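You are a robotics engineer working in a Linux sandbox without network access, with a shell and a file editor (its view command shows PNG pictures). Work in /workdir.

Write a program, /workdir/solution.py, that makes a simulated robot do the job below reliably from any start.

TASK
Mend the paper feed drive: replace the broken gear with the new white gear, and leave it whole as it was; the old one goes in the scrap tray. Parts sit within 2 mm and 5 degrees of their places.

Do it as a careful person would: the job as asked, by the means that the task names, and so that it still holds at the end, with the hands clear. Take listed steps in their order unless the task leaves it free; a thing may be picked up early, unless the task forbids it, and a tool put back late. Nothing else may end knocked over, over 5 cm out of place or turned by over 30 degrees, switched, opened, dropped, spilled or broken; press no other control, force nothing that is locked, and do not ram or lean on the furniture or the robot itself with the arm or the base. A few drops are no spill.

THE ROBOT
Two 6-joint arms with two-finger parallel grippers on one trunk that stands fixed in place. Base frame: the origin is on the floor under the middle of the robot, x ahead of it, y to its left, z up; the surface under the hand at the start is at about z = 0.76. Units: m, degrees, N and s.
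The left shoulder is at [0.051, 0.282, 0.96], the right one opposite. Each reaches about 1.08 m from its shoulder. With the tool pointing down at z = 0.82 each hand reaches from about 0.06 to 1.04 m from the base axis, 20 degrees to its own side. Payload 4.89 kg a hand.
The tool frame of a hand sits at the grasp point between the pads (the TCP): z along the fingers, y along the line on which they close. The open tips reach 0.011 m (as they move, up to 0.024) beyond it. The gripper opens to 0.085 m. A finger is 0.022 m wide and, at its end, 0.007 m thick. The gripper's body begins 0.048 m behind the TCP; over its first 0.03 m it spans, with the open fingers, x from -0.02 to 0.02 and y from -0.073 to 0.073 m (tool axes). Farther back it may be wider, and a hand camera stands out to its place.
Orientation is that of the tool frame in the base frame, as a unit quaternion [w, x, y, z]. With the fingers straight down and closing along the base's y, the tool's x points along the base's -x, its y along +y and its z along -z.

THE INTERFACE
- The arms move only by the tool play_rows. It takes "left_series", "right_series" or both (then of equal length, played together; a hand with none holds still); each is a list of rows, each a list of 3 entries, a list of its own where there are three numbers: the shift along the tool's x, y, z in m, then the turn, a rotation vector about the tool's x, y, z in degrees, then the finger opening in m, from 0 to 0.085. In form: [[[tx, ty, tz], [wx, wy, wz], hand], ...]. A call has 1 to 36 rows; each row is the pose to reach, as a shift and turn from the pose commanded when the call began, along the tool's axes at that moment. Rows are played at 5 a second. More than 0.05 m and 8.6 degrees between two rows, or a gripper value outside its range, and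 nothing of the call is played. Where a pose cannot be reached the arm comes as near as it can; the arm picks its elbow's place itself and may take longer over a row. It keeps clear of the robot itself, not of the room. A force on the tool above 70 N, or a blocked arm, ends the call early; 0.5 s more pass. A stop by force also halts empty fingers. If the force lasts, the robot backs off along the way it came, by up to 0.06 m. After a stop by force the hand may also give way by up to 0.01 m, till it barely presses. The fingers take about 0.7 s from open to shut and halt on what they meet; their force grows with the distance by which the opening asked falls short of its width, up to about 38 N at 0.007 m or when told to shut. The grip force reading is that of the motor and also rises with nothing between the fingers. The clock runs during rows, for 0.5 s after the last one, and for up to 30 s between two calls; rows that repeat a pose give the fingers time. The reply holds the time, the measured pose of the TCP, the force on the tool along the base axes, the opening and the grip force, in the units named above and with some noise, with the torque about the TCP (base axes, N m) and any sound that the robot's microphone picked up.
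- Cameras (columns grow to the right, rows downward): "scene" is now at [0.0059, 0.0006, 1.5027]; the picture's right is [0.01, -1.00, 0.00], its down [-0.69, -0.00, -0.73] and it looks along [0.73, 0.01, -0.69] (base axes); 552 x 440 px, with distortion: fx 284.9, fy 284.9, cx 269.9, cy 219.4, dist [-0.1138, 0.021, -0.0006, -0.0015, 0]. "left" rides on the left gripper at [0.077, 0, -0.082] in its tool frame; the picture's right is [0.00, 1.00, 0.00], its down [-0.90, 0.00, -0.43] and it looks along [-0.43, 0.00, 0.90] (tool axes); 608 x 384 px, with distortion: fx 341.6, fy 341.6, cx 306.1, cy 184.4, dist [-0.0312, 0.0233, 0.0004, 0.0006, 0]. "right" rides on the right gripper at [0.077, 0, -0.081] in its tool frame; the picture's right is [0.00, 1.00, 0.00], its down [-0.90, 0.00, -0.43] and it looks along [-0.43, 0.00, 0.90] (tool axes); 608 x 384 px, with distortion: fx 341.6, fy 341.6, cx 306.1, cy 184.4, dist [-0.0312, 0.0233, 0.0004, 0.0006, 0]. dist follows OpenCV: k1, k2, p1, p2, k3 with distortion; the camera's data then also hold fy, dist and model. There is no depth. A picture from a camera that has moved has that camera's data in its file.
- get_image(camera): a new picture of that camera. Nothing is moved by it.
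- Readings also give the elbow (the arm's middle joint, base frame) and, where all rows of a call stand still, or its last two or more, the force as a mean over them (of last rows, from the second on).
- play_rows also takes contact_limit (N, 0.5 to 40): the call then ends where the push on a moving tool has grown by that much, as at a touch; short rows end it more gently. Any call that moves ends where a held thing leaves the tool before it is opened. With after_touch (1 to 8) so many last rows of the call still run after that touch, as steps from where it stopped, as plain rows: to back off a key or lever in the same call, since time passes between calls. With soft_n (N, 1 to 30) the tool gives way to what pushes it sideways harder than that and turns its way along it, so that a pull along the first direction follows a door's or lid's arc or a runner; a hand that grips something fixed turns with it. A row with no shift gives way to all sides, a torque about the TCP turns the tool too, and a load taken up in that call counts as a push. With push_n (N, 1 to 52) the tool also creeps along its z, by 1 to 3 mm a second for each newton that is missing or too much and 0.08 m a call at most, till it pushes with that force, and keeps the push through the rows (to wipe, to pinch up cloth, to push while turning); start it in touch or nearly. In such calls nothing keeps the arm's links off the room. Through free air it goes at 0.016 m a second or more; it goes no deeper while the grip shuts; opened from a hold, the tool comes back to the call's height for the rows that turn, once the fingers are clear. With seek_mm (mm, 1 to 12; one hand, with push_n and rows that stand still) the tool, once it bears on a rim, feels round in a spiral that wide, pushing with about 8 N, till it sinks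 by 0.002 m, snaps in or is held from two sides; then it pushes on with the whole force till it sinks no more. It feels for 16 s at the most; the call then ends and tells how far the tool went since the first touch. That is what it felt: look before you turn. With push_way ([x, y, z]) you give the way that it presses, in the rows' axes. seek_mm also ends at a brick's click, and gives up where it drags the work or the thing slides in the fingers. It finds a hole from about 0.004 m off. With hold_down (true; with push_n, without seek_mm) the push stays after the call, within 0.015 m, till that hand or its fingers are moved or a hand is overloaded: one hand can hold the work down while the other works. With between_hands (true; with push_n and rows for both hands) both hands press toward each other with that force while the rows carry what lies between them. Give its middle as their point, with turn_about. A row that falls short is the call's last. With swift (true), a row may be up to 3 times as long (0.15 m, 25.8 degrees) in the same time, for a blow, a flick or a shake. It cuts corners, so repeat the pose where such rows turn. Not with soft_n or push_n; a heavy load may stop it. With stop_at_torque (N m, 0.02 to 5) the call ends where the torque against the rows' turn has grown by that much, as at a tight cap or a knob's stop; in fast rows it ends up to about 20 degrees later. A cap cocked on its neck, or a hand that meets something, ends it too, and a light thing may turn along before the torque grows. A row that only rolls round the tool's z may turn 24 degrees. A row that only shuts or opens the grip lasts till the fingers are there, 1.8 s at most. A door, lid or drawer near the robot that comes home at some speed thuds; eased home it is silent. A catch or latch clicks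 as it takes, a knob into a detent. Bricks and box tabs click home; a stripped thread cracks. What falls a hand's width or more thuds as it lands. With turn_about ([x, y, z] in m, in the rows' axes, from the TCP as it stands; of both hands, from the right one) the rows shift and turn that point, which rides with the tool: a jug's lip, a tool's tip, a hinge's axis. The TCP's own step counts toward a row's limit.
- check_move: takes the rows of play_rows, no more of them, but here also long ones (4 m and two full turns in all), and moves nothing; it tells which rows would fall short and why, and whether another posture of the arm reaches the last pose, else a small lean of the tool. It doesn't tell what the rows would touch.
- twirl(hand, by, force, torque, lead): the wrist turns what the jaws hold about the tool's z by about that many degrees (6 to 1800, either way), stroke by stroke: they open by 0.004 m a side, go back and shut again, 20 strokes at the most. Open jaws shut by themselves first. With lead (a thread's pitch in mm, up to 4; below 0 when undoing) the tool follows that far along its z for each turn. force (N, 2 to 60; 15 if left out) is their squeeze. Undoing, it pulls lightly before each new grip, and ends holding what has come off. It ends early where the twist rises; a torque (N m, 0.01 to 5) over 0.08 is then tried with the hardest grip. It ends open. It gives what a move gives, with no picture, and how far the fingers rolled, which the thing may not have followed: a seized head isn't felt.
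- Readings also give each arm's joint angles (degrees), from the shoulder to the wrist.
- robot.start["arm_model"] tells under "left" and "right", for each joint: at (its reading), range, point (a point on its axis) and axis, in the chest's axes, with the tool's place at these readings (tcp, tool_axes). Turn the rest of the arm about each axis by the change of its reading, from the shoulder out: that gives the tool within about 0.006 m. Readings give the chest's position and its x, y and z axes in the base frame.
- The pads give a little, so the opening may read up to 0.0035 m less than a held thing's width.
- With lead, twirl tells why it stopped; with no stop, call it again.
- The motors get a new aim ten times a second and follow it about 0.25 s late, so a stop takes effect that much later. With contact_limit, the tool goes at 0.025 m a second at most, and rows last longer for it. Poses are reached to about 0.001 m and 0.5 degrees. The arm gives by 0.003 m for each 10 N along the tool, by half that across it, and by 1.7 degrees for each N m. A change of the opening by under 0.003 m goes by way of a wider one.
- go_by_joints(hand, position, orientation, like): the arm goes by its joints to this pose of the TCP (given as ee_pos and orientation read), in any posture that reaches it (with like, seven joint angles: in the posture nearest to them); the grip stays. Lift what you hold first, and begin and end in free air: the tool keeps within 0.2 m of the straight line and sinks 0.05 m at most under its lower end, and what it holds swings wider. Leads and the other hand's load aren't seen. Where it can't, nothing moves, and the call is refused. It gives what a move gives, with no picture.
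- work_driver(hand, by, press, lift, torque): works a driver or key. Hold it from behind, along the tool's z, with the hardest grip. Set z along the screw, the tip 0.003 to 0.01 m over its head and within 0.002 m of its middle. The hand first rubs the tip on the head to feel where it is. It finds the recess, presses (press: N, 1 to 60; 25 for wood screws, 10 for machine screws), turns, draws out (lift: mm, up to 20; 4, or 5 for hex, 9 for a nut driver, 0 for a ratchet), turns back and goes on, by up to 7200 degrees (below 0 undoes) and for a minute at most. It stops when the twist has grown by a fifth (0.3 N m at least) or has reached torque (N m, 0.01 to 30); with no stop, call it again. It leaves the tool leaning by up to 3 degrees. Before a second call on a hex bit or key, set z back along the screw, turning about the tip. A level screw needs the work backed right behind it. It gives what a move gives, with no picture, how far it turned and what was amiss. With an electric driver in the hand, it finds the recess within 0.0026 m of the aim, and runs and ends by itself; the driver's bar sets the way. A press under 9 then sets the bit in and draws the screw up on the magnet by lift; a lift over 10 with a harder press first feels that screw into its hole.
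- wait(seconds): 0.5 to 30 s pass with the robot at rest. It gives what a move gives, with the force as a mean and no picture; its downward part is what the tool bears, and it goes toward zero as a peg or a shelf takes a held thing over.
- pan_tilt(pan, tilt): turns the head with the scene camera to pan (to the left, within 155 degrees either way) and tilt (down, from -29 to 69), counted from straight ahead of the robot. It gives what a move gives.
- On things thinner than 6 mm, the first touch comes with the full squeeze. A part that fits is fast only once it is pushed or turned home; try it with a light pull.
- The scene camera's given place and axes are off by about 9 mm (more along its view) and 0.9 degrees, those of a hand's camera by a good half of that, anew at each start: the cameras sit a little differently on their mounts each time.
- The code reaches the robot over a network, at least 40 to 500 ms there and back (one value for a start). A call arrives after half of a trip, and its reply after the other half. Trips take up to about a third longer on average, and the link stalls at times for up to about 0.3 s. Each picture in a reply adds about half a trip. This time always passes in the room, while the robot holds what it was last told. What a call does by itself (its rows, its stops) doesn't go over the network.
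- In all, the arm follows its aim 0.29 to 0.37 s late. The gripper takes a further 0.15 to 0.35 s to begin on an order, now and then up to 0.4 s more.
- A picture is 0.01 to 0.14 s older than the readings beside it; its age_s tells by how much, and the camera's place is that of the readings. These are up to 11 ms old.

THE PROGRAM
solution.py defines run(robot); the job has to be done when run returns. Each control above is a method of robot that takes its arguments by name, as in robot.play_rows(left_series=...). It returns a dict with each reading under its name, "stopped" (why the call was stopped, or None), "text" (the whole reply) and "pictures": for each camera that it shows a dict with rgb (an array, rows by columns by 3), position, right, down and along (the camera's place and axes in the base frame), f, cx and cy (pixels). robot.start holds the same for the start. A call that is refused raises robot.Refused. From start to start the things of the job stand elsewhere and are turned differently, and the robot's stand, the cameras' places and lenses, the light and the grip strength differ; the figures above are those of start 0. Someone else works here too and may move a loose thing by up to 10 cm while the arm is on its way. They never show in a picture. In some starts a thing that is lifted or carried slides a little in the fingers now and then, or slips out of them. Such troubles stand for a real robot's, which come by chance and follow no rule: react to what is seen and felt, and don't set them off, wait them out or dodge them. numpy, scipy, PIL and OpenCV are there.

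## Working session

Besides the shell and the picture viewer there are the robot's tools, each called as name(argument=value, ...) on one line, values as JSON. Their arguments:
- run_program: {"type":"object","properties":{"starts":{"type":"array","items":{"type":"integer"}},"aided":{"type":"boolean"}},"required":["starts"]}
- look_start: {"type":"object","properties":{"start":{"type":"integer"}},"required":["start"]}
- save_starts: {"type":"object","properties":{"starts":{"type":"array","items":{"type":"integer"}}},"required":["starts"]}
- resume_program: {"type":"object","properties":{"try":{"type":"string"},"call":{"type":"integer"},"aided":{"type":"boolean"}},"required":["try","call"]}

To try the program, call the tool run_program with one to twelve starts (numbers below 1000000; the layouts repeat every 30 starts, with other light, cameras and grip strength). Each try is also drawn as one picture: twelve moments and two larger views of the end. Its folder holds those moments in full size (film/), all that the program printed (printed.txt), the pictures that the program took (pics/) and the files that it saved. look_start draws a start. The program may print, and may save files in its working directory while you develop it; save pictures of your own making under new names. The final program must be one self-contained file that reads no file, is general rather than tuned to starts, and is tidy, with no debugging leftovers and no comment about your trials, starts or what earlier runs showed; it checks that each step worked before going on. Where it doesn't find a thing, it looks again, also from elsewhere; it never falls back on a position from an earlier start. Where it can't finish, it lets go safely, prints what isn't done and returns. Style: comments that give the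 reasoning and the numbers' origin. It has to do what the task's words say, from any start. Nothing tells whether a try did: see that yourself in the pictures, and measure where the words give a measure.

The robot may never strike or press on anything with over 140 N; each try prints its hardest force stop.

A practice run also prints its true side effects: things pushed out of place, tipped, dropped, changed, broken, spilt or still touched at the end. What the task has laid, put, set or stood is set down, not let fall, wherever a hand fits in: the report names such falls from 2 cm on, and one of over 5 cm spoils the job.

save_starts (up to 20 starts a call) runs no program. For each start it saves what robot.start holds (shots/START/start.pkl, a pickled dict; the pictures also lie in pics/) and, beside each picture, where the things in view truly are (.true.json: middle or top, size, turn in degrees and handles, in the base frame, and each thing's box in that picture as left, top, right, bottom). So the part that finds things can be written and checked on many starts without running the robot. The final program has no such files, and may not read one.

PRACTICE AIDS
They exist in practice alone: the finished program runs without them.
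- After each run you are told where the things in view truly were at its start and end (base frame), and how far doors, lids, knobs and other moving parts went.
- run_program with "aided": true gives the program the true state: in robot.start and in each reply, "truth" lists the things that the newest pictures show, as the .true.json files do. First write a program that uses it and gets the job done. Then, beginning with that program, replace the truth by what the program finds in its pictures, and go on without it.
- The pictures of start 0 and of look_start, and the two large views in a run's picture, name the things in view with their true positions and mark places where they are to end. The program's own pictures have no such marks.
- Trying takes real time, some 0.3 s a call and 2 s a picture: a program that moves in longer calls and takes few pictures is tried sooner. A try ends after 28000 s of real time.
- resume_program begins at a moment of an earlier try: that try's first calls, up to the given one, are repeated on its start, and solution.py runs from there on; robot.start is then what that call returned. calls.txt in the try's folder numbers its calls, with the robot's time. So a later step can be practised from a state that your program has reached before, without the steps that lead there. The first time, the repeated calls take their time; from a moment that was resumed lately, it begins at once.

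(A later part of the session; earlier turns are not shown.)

View /workdir/pics/m1.png

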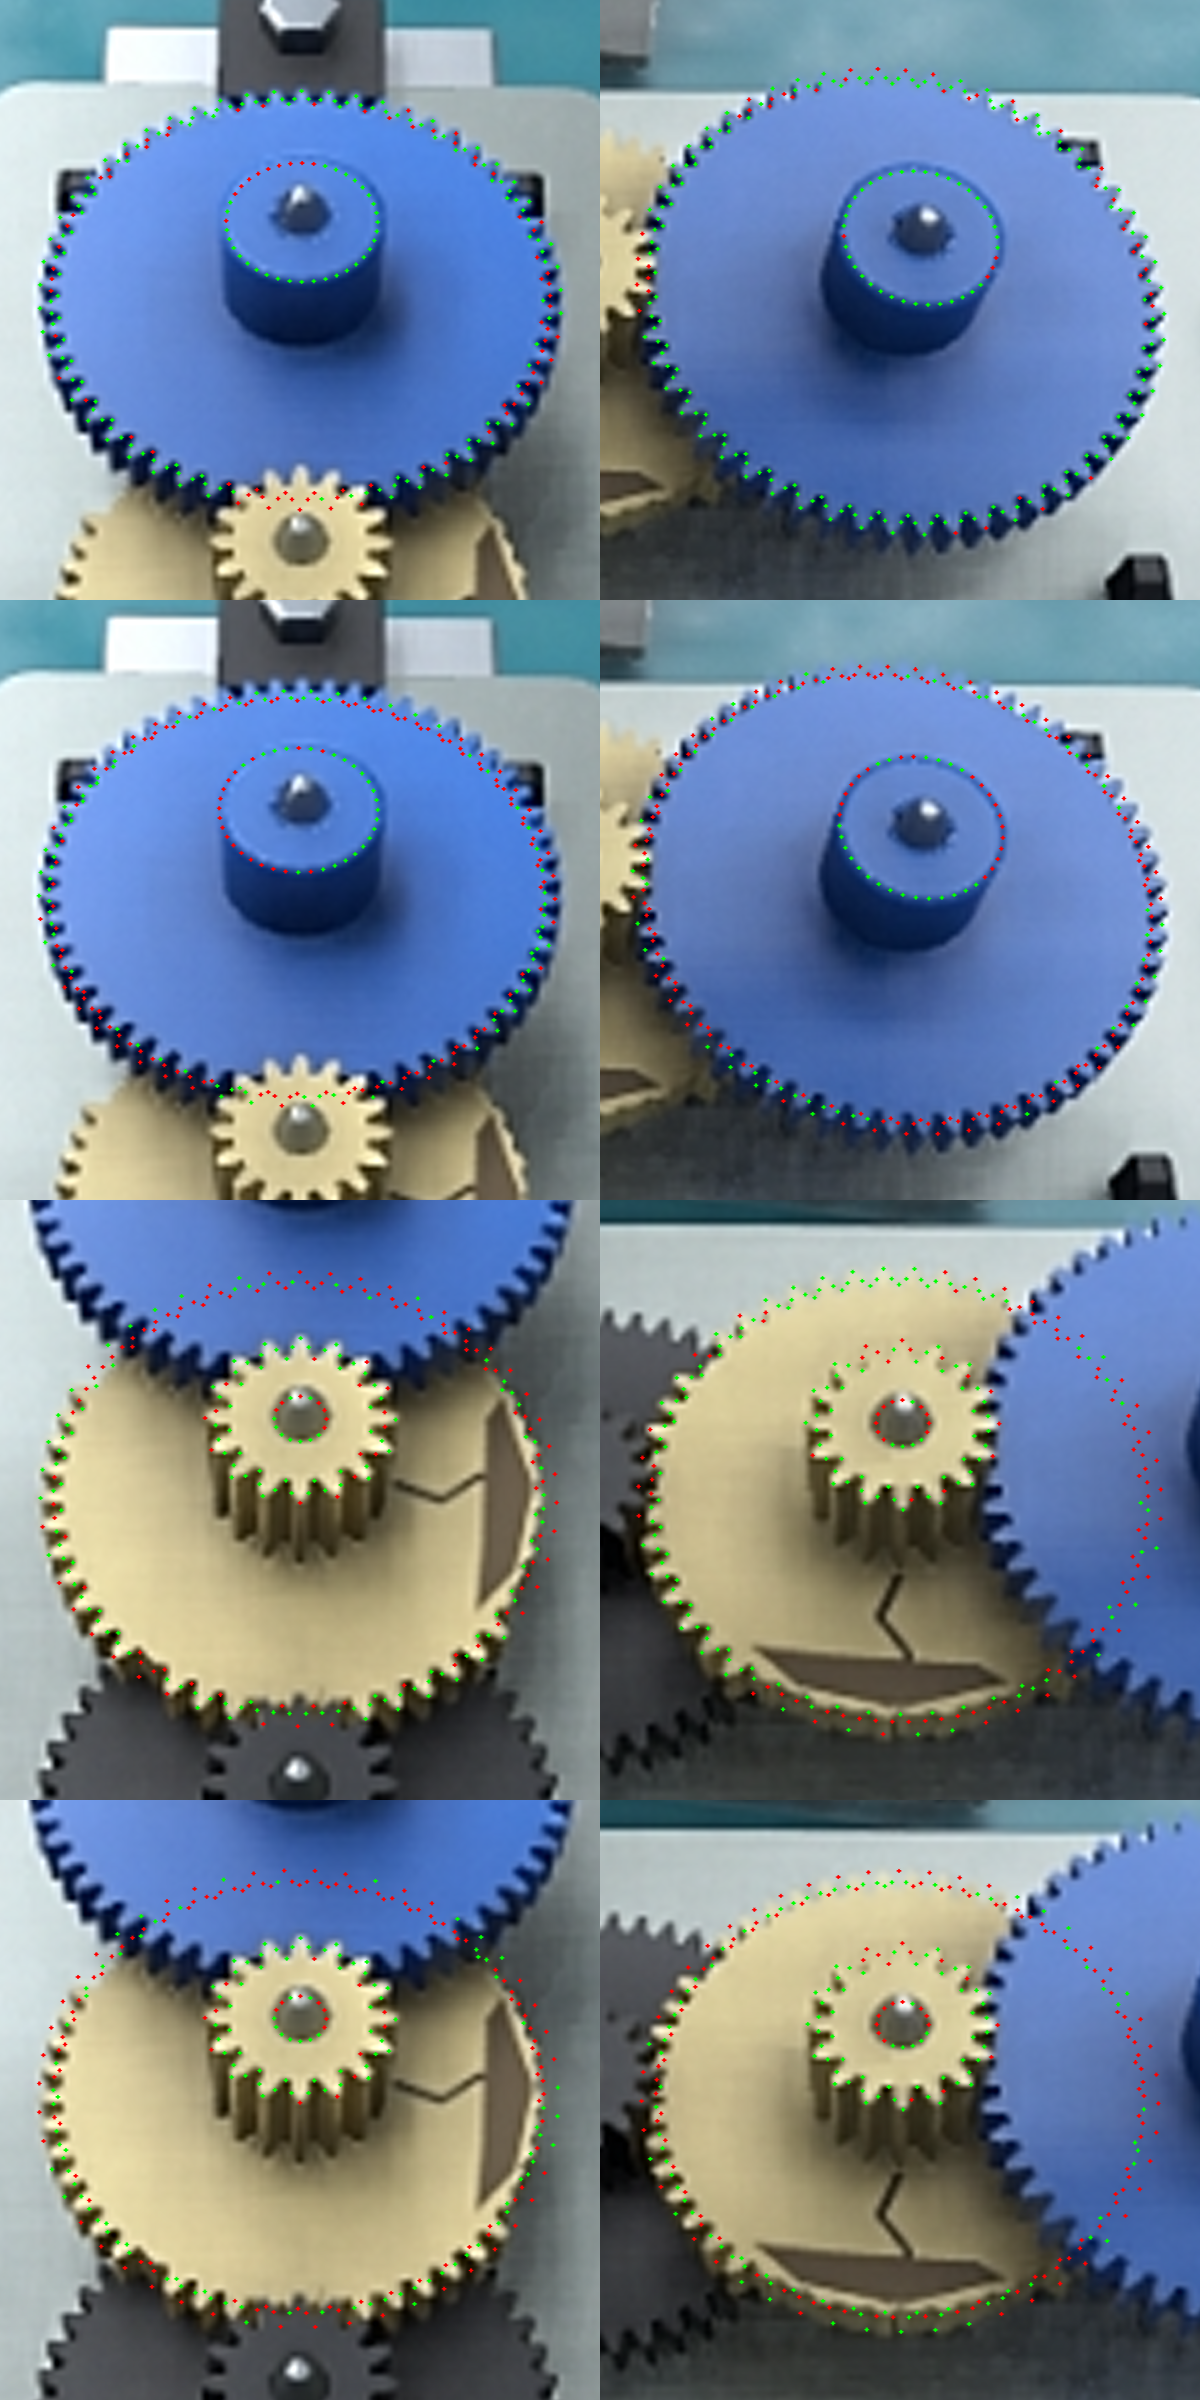

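```bash
cd /workdir && ls -la && cat v_core.py && cat lib.py
```

```text
total 136
drwxr-xr-x  6 agent agent 4096 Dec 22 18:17 .
drwxr-xr-x 22 root  root  4096 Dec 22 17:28 ..
-rw-r--r--  1 agent agent 1366 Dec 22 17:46 ba.py
-rw-r--r--  1 agent agent 3380 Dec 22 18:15 dim1.py
-rw-r--r--  1 agent agent 3020 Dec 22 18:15 dim2.py
-rw-r--r--  1 agent agent 1143 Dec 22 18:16 dim3.py
-rw-r--r--  1 agent agent 3097 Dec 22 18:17 dim4.py
-rw-r--r--  1 agent agent  715 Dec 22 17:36 e1.py
-rw-r--r--  1 agent agent 1247 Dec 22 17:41 e2.py
-rw-r--r--  1 agent agent 2330 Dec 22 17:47 e3.py
-rw-r--r--  1 agent agent 1384 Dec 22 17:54 e4.py
-rw-r--r--  1 agent agent  532 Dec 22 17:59 e5.py
-rw-r--r--  1 agent agent  454 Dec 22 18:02 e6.py
-rw-r--r--  1 agent agent 1605 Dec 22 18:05 e7.py
-rw-r--r--  1 agent agent 3401 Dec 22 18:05 lib.py
-rw-r--r--  1 agent agent  176 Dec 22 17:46 m0.npy
-rw-r--r--  1 agent agent  176 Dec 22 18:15 m1.npy
-rwxr-xr-x  1 agent agent   40 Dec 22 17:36 mk.sh
-rw-r--r--  1 agent agent 1071 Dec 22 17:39 mont.py
-rw-r--r--  1 agent agent  698 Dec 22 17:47 o1.py
drwxr-xr-x  2 agent agent 4096 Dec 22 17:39 pics
-rw-r--r--  1 agent agent  278 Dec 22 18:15 pose0.pkl
-rw-r--r--  1 agent agent 1661 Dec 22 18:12 reach.py
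drwxr-xr-x 11 agent agent 4096 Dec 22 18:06 runs
drwxr-xr-x 22 agent agent 4096 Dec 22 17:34 shots
-rw-r--r--  1 agent agent 5006 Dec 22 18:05 solution.py
drwxr-xr-x  3 agent agent 4096 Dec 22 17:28 start0
-rw-r--r--  1 agent agent  533 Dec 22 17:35 tab.py
-rw-r--r--  1 agent agent 8319 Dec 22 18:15 v_core.py
-rw-r--r--  1 agent agent 1526 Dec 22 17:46 vis.py
-rw-r--r--  1 agent agent  557 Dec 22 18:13 z1.py
import cv2
import numpy as np
from scipy.optimize import least_squares
from scipy.spatial.transform import Rotation

MM = 0.001
UP = np.array([0.0, 0.0, 1.0])


# ---------------------------------------------------------------- geometry

def turn(axis, degrees):
    return Rotation.from_rotvec(np.radians(degrees) * np.asarray(axis, float)).as_matrix()


def unit(v):
    return v / np.maximum(np.linalg.norm(v, axis=-1, keepdims=True), 1e-12)


def wrap(angle, period=360.0):
    return (angle + period / 2) % period - period / 2


class Pose:
    """A frame: a * b chains two frames, pose(points) maps points out of it."""

    def __init__(self, p=(0, 0, 0), R=np.eye(3)):
        self.p, self.R = np.array(p, float), np.array(R, float)

    def __mul__(self, other):
        return Pose(self(other.p), self.R @ other.R)

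    def __call__(self, points):
        return np.asarray(points, float) @ self.R.T + self.p

    def inv(self):
        return Pose(-self.R.T @ self.p, self.R.T)

    def moved(self, shift):
        return Pose(self.p + shift, self.R)

    def nudged(self, step):
        """Shifted by step[:3] (mm) and turned about its origin by step[3:] (degrees)."""
        spin = Rotation.from_rotvec(step[3:], degrees=True).as_matrix()
        return Pose(self.p + step[:3] * MM, spin @ self.R)

    @property
    def yaw(self):
        return np.degrees(np.arctan2(self.R[1, 0] - self.R[0, 1], self.R[0, 0] + self.R[1, 1]))

    @property
    def tilt(self):
        return np.degrees(np.arccos(np.clip(self.R[2, 2], -1, 1)))


def flat(x, y, z, yaw=0.0):
    return Pose((x, y, z), turn(UP, yaw))


def corners(low, high):
    return np.array([[x, y, z] for x in (low[0], high[0]) for y in (low[1], high[1])
                     for z in (low[2], high[2])]) * MM


def circle(radius, z, count=24):
    a = np.arange(count) * 2 * np.pi / count
    return np.column_stack([radius * np.cos(a), radius * np.sin(a), np.full(count, z)]) * MM


# ---------------------------------------------------------------- pictures

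# The hand camera in the tool frame as specified (its axes: right, down, along).
CAMERA = Pose((0.077, 0, -0.082), turn((0, 1, 0), -25.5) @ turn(UP, 90))


class View:
    """One hand-camera picture. `mount` corrects the camera's stated place on the hand."""

    def __init__(self, picture, opening, mount):
        self.rgb = np.asarray(picture["rgb"], np.float32)
        self.smooth = cv2.GaussianBlur(self.rgb, (0, 0), 0.6)
        self.K = np.array([[picture["f"], 0, picture["cx"]],
                           [0, picture.get("fy", picture["f"]), picture["cy"]], [0, 0, 1]])
        self.dist = np.array(picture.get("dist", np.zeros(5)), float)
        axes = np.column_stack([picture["right"], picture["down"], picture["along"]])
        self.stated = Pose(picture["position"], Rotation.from_matrix(axes).as_matrix())
        self.tool = self.stated * CAMERA.inv()
        self.remount(mount)
        self.hidden = self.silhouette([self.tool(part) for part in finger_hulls(opening)], 9)

    def remount(self, mount):
        self.camera = self.stated * Pose().nudged(mount)

    def project(self, points):
        q = (points - self.camera.p) @ self.camera.R
        depth = np.maximum(q[..., 2], 0.01)
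        x, y = np.clip(q[..., 0] / depth, -2, 2), np.clip(q[..., 1] / depth, -2, 2)
        k1, k2, p1, p2, k3 = self.dist
        r = x * x + y * y
        gain = 1 + r * (k1 + r * (k2 + r * k3))
        u = x * gain + 2 * p1 * x * y + p2 * (r + 2 * x * x)
        v = y * gain + 2 * p2 * x * y + p1 * (r + 2 * y * y)
        return np.stack([self.K[0, 0] * u + self.K[0, 2], self.K[1, 1] * v + self.K[1, 2]], -1)

    def on_level(self, pixels, z):
        """Where the rays through these pixels meet the height z."""
        xy = cv2.undistortPoints(np.asarray(pixels, float).reshape(-1, 1, 2), self.K, self.dist)
        rays = np.column_stack([xy.reshape(-1, 2), np.ones(len(xy))]) @ self.camera.R.T
        return self.camera.p + rays * ((z - self.camera.p[2]) / np.minimum(rays[:, 2:], -0.05))

    def sample(self, pixels, image=None):
        image = self.smooth if image is None else image
        count = pixels.size // 2
        grid = np.resize(pixels.astype(np.float32), (count // 1024 + 1, 1024, 2))
        values = cv2.remap(image, grid, None, cv2.INTER_LINEAR, borderMode=cv2.BORDER_REPLICATE)
        return values.reshape(-1, *image.shape[2:])[:count].reshape(pixels.shape[:-1] + image.shape[2:])

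    def silhouette(self, hulls, margin):
        mask = np.zeros(self.rgb.shape[:2], np.uint8)
        for hull in hulls:
            cv2.fillConvexPoly(mask, cv2.convexHull(np.round(self.project(hull)).astype(np.int32)), 1)
        return cv2.dilate(mask, np.ones((margin, margin), np.uint8))

    def shows(self, pixels, mask=None):
        mask = self.hidden if mask is None else mask
        u, v = np.round(pixels[..., 0]).astype(int), np.round(pixels[..., 1]).astype(int)
        h, w = mask.shape
        inside = (u > 2) & (u < w - 3) & (v > 2) & (v < h - 3)
        return inside & (mask[np.clip(v, 0, h - 1), np.clip(u, 0, w - 1)] == 0)


def tip_reach(opening):
    """How far the finger tips stand beyond the TCP: 11 mm open, 24 mm shut, on an arc."""
    return 0.024 - 0.013 * (max(opening - 0.01, 0) / 0.075) ** 2


def finger_hulls(opening):
    """Pad and linkage of each finger as convex hulls in the tool frame."""
    y, z = opening / 2 / MM, tip_reach(opening) / MM
    tip = corners((-11, y, z - 1), (11, y + 7, z))
    root = corners((-11, y, z - 45), (11, y + 16, z - 22))
    knuckle = corners((-20, y + 2, -70), (20, 73, z - 50))
    return [np.vstack(part) * (1, side, 1) for part in ((tip, root), (root, knuckle)) for side in (1, -1)]


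# ---------------------------------------------------------------- fitting edge models
# A model gives, for a camera at `eye` (in the thing's own frame), rows of six numbers:
# a point on an edge and the edge's direction.

def line(a, b, step=2.0):
    a, b = np.array(a, float), np.array(b, float)
    count = max(1, round(np.linalg.norm(b - a) / step))
    points = a + (b - a) * ((np.arange(count) + 0.5) / count)[:, None]
    return np.hstack([points * MM, np.tile(unit(b - a), (count, 1))])


def ring(radius, z, count):
    points = circle(radius, z, count)
    return np.hstack([points, unit(np.cross(UP, points))])


def frame_edges(half_x, half_y, z, trim, step=2.0):
    """The four straight sides of a rectangle, `trim` short of its corners."""
    return np.vstack([line((s * half_x, trim - half_y, z), (s * half_x, half_y - trim, z), step) for s in (1, -1)]
                     + [line((trim - half_x, s * half_y, z), (half_x - trim, s * half_y, z), step) for s in (1, -1)])


def find_edges(view, pose, edges, reach, mask, run=1.0):
    """For each model point, the colour step across its edge that is nearest and clearest.

    Returns the model points in view, their edge normals, the pixels found and a weight
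    that grows from 0 to 1 as the step rises out of the picture's grain."""
    points = pose(edges[:, :3])
    pixels = view.project(points)
    along = unit(view.project(points + 0.2 * MM * edges[:, 3:] @ pose.R.T) - pixels)
    seen = view.shows(pixels, mask)
    pixels, along = pixels[seen], along[seen]
    normal = along[:, ::-1] * (1, -1)
    offsets = np.arange(-reach - 1, reach + 1.01, 0.5)
    grid = (pixels[:, None, None] + offsets[:, None, None] * normal[:, None, None]
            + np.linspace(-run, run, 2 * int(np.ceil(run)) + 1)[:, None] * along[:, None, None])
    profile = view.sample(grid).mean(2)
    slope = np.linalg.norm(profile[:, 2:] - profile[:, :-2], axis=-1)
    left, mid, right = slope[:, :-2], slope[:, 1:-1], slope[:, 2:]
    offsets = offsets[2:-2]
    clear = mid / (mid + 6.0) * ((mid >= left) & (mid > right))
    best = np.argmax(clear * np.exp(-0.5 * (offsets / (0.7 * reach)) ** 2), axis=1)
    pick = np.arange(len(best)), best
    bend = np.minimum(left[pick] - 2 * mid[pick] + right[pick], -1e-6)
    offset = offsets[best] + np.clip(0.25 * (left[pick] - right[pick]) / bend, -0.25, 0.25)
    return edges[seen, :3], normal, pixels + offset[:, None] * normal, clear[pick]


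def misfit(view, pose, match):
    points, normal, found, _ = match
    return np.sum((view.project(pose(points)) - found) * normal, axis=1)
import numpy as np, cv2, pickle, json
from scipy.spatial.transform import Rotation as Rot

def quat_R(q): return Rot.from_quat([q[1],q[2],q[3],q[0]]).as_matrix()
def down(yaw=0.0, lean=0.0):
    R0=np.diag([-1.,1.,-1.])
    return Rot.from_euler('z',yaw,degrees=True).as_matrix()@Rot.from_euler('y',lean,degrees=True).as_matrix()@R0
CAMP=np.array([0.077,0,-0.082]); CAMA=np.array([-0.4287,0,0.9035])
LOG=[]
def dump(n='log.pkl'): pickle.dump(LOG,open(n,'wb'))
class Arm:
    def __init__(s,robot,side):
        s.r=robot; s.side=side; s.last=robot.start
        s.p,s.R=s.meas(); s.g=min(0.085,robot.start[side+'_grip_width'])
    def meas(s):
        return np.array(s.last[s.side+'_ee_pos'],float),quat_R(s.last[s.side+'_orientation'])
    def F(s): return np.array(s.last[s.side+'_ft_force'])
    def T(s): return np.array(s.last[s.side+'_ft_torque'])
    def w(s): return s.last[s.side+'_grip_width']
    def play(s,poses,**kw):
        rows=[[ (s.R.T@(p-s.p)).tolist(), Rot.from_matrix(s.R.T@R).as_rotvec(degrees=True).tolist(), float(g)] for p,R,g in poses]
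        s.last=s.r.play_rows(**{s.side+'_series':rows},**kw)
        if s.last['stopped'] or 'push_n' in kw or 'soft_n' in kw or 'out of reach' in s.last['text']:
            s.p,s.R=s.meas(); s.g=poses[-1][2]
        else: s.p,s.R,s.g=poses[-1]
        return s.last
    def go(s,p=None,R=None,g=None,step=0.04,astep=8,hold=0,**kw):
        p=s.p if p is None else np.array(p,float); R=s.R if R is None else R; g=s.g if g is None else g
        rv=Rot.from_matrix(s.R.T@R).as_rotvec()
        n=int(max(1,np.ceil(np.linalg.norm(p-s.p)/step),np.ceil(np.degrees(np.linalg.norm(rv))/astep)))
        P=[(s.p+(p-s.p)*k/n, s.R@Rot.from_rotvec(rv*k/n).as_matrix(), g) for k in range(1,n+1)]
        P+= [P[-1]]*hold
        for i in range(0,len(P),36):
            r=s.play(P[i:i+36],**kw)
            if r['stopped'] or 'out of reach' in r['text']: break
        return r
    def look(s,target,dist,R,off=(0,0,0)):
        c=np.array(target)-dist*(R@CAMA)
        return s.go(c-R@CAMP+np.array(off),R)
    def pic(s,tag=''):
        r=s.r.get_image(camera=s.side); s.last=dict(s.last,truth=r.get("truth"))
        p,R=s.meas()
        LOG.append(dict(tag=tag,side=s.side,p=p,R=R,w=s.w(),pic=r['pictures'][s.side],truth=r.get('truth')))
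        return r['pictures'][s.side]
    def wait(s,t=0.5):
        s.last=s.r.wait(seconds=t); return s.last
    def say(s,tag=''):
        p,R=s.meas()
        print(tag,'t',s.last['time_s'],'p',p.round(4),'err',((p-s.p)*1000).round(1),'rot',Rot.from_matrix(R@s.R.T).as_rotvec(degrees=True).round(2),'F',s.F(),'T',s.T(),'w',s.w(),'gf',s.last[s.side+'_finger_force'],'stop',bool(s.last["stopped"]),[l[:100] for l in s.last['text'].split('\n') if not l.startswith(('left_','right_','chest','head','time_s','left joints','right joints'))])
def thing(r,name):
    for t in r['truth']:
        if t['name']==name and 'centre' in t: return t

def tr(r,*names):
    for n in names:
        t=thing(r,n)
        if t: print('     ',n,t['centre'],'yaw',t['yaw'],'tilt',t['tilt'],t['foot_top_z'])
def exact(A,p,R=None,g=None,step=0.03):
    R=A.R if R is None else R
    A.go(p,R,g,step=step,hold=2)
    for k in range(3):
        pm,Rm=A.meas()
        if np.linalg.norm(pm-p)<0.00025 and np.linalg.norm(Rot.from_matrix(Rm@R.T).as_rotvec(degrees=True))<0.25: break
        A.p,A.R=pm,Rm
        A.go(p,R,hold=2)
```

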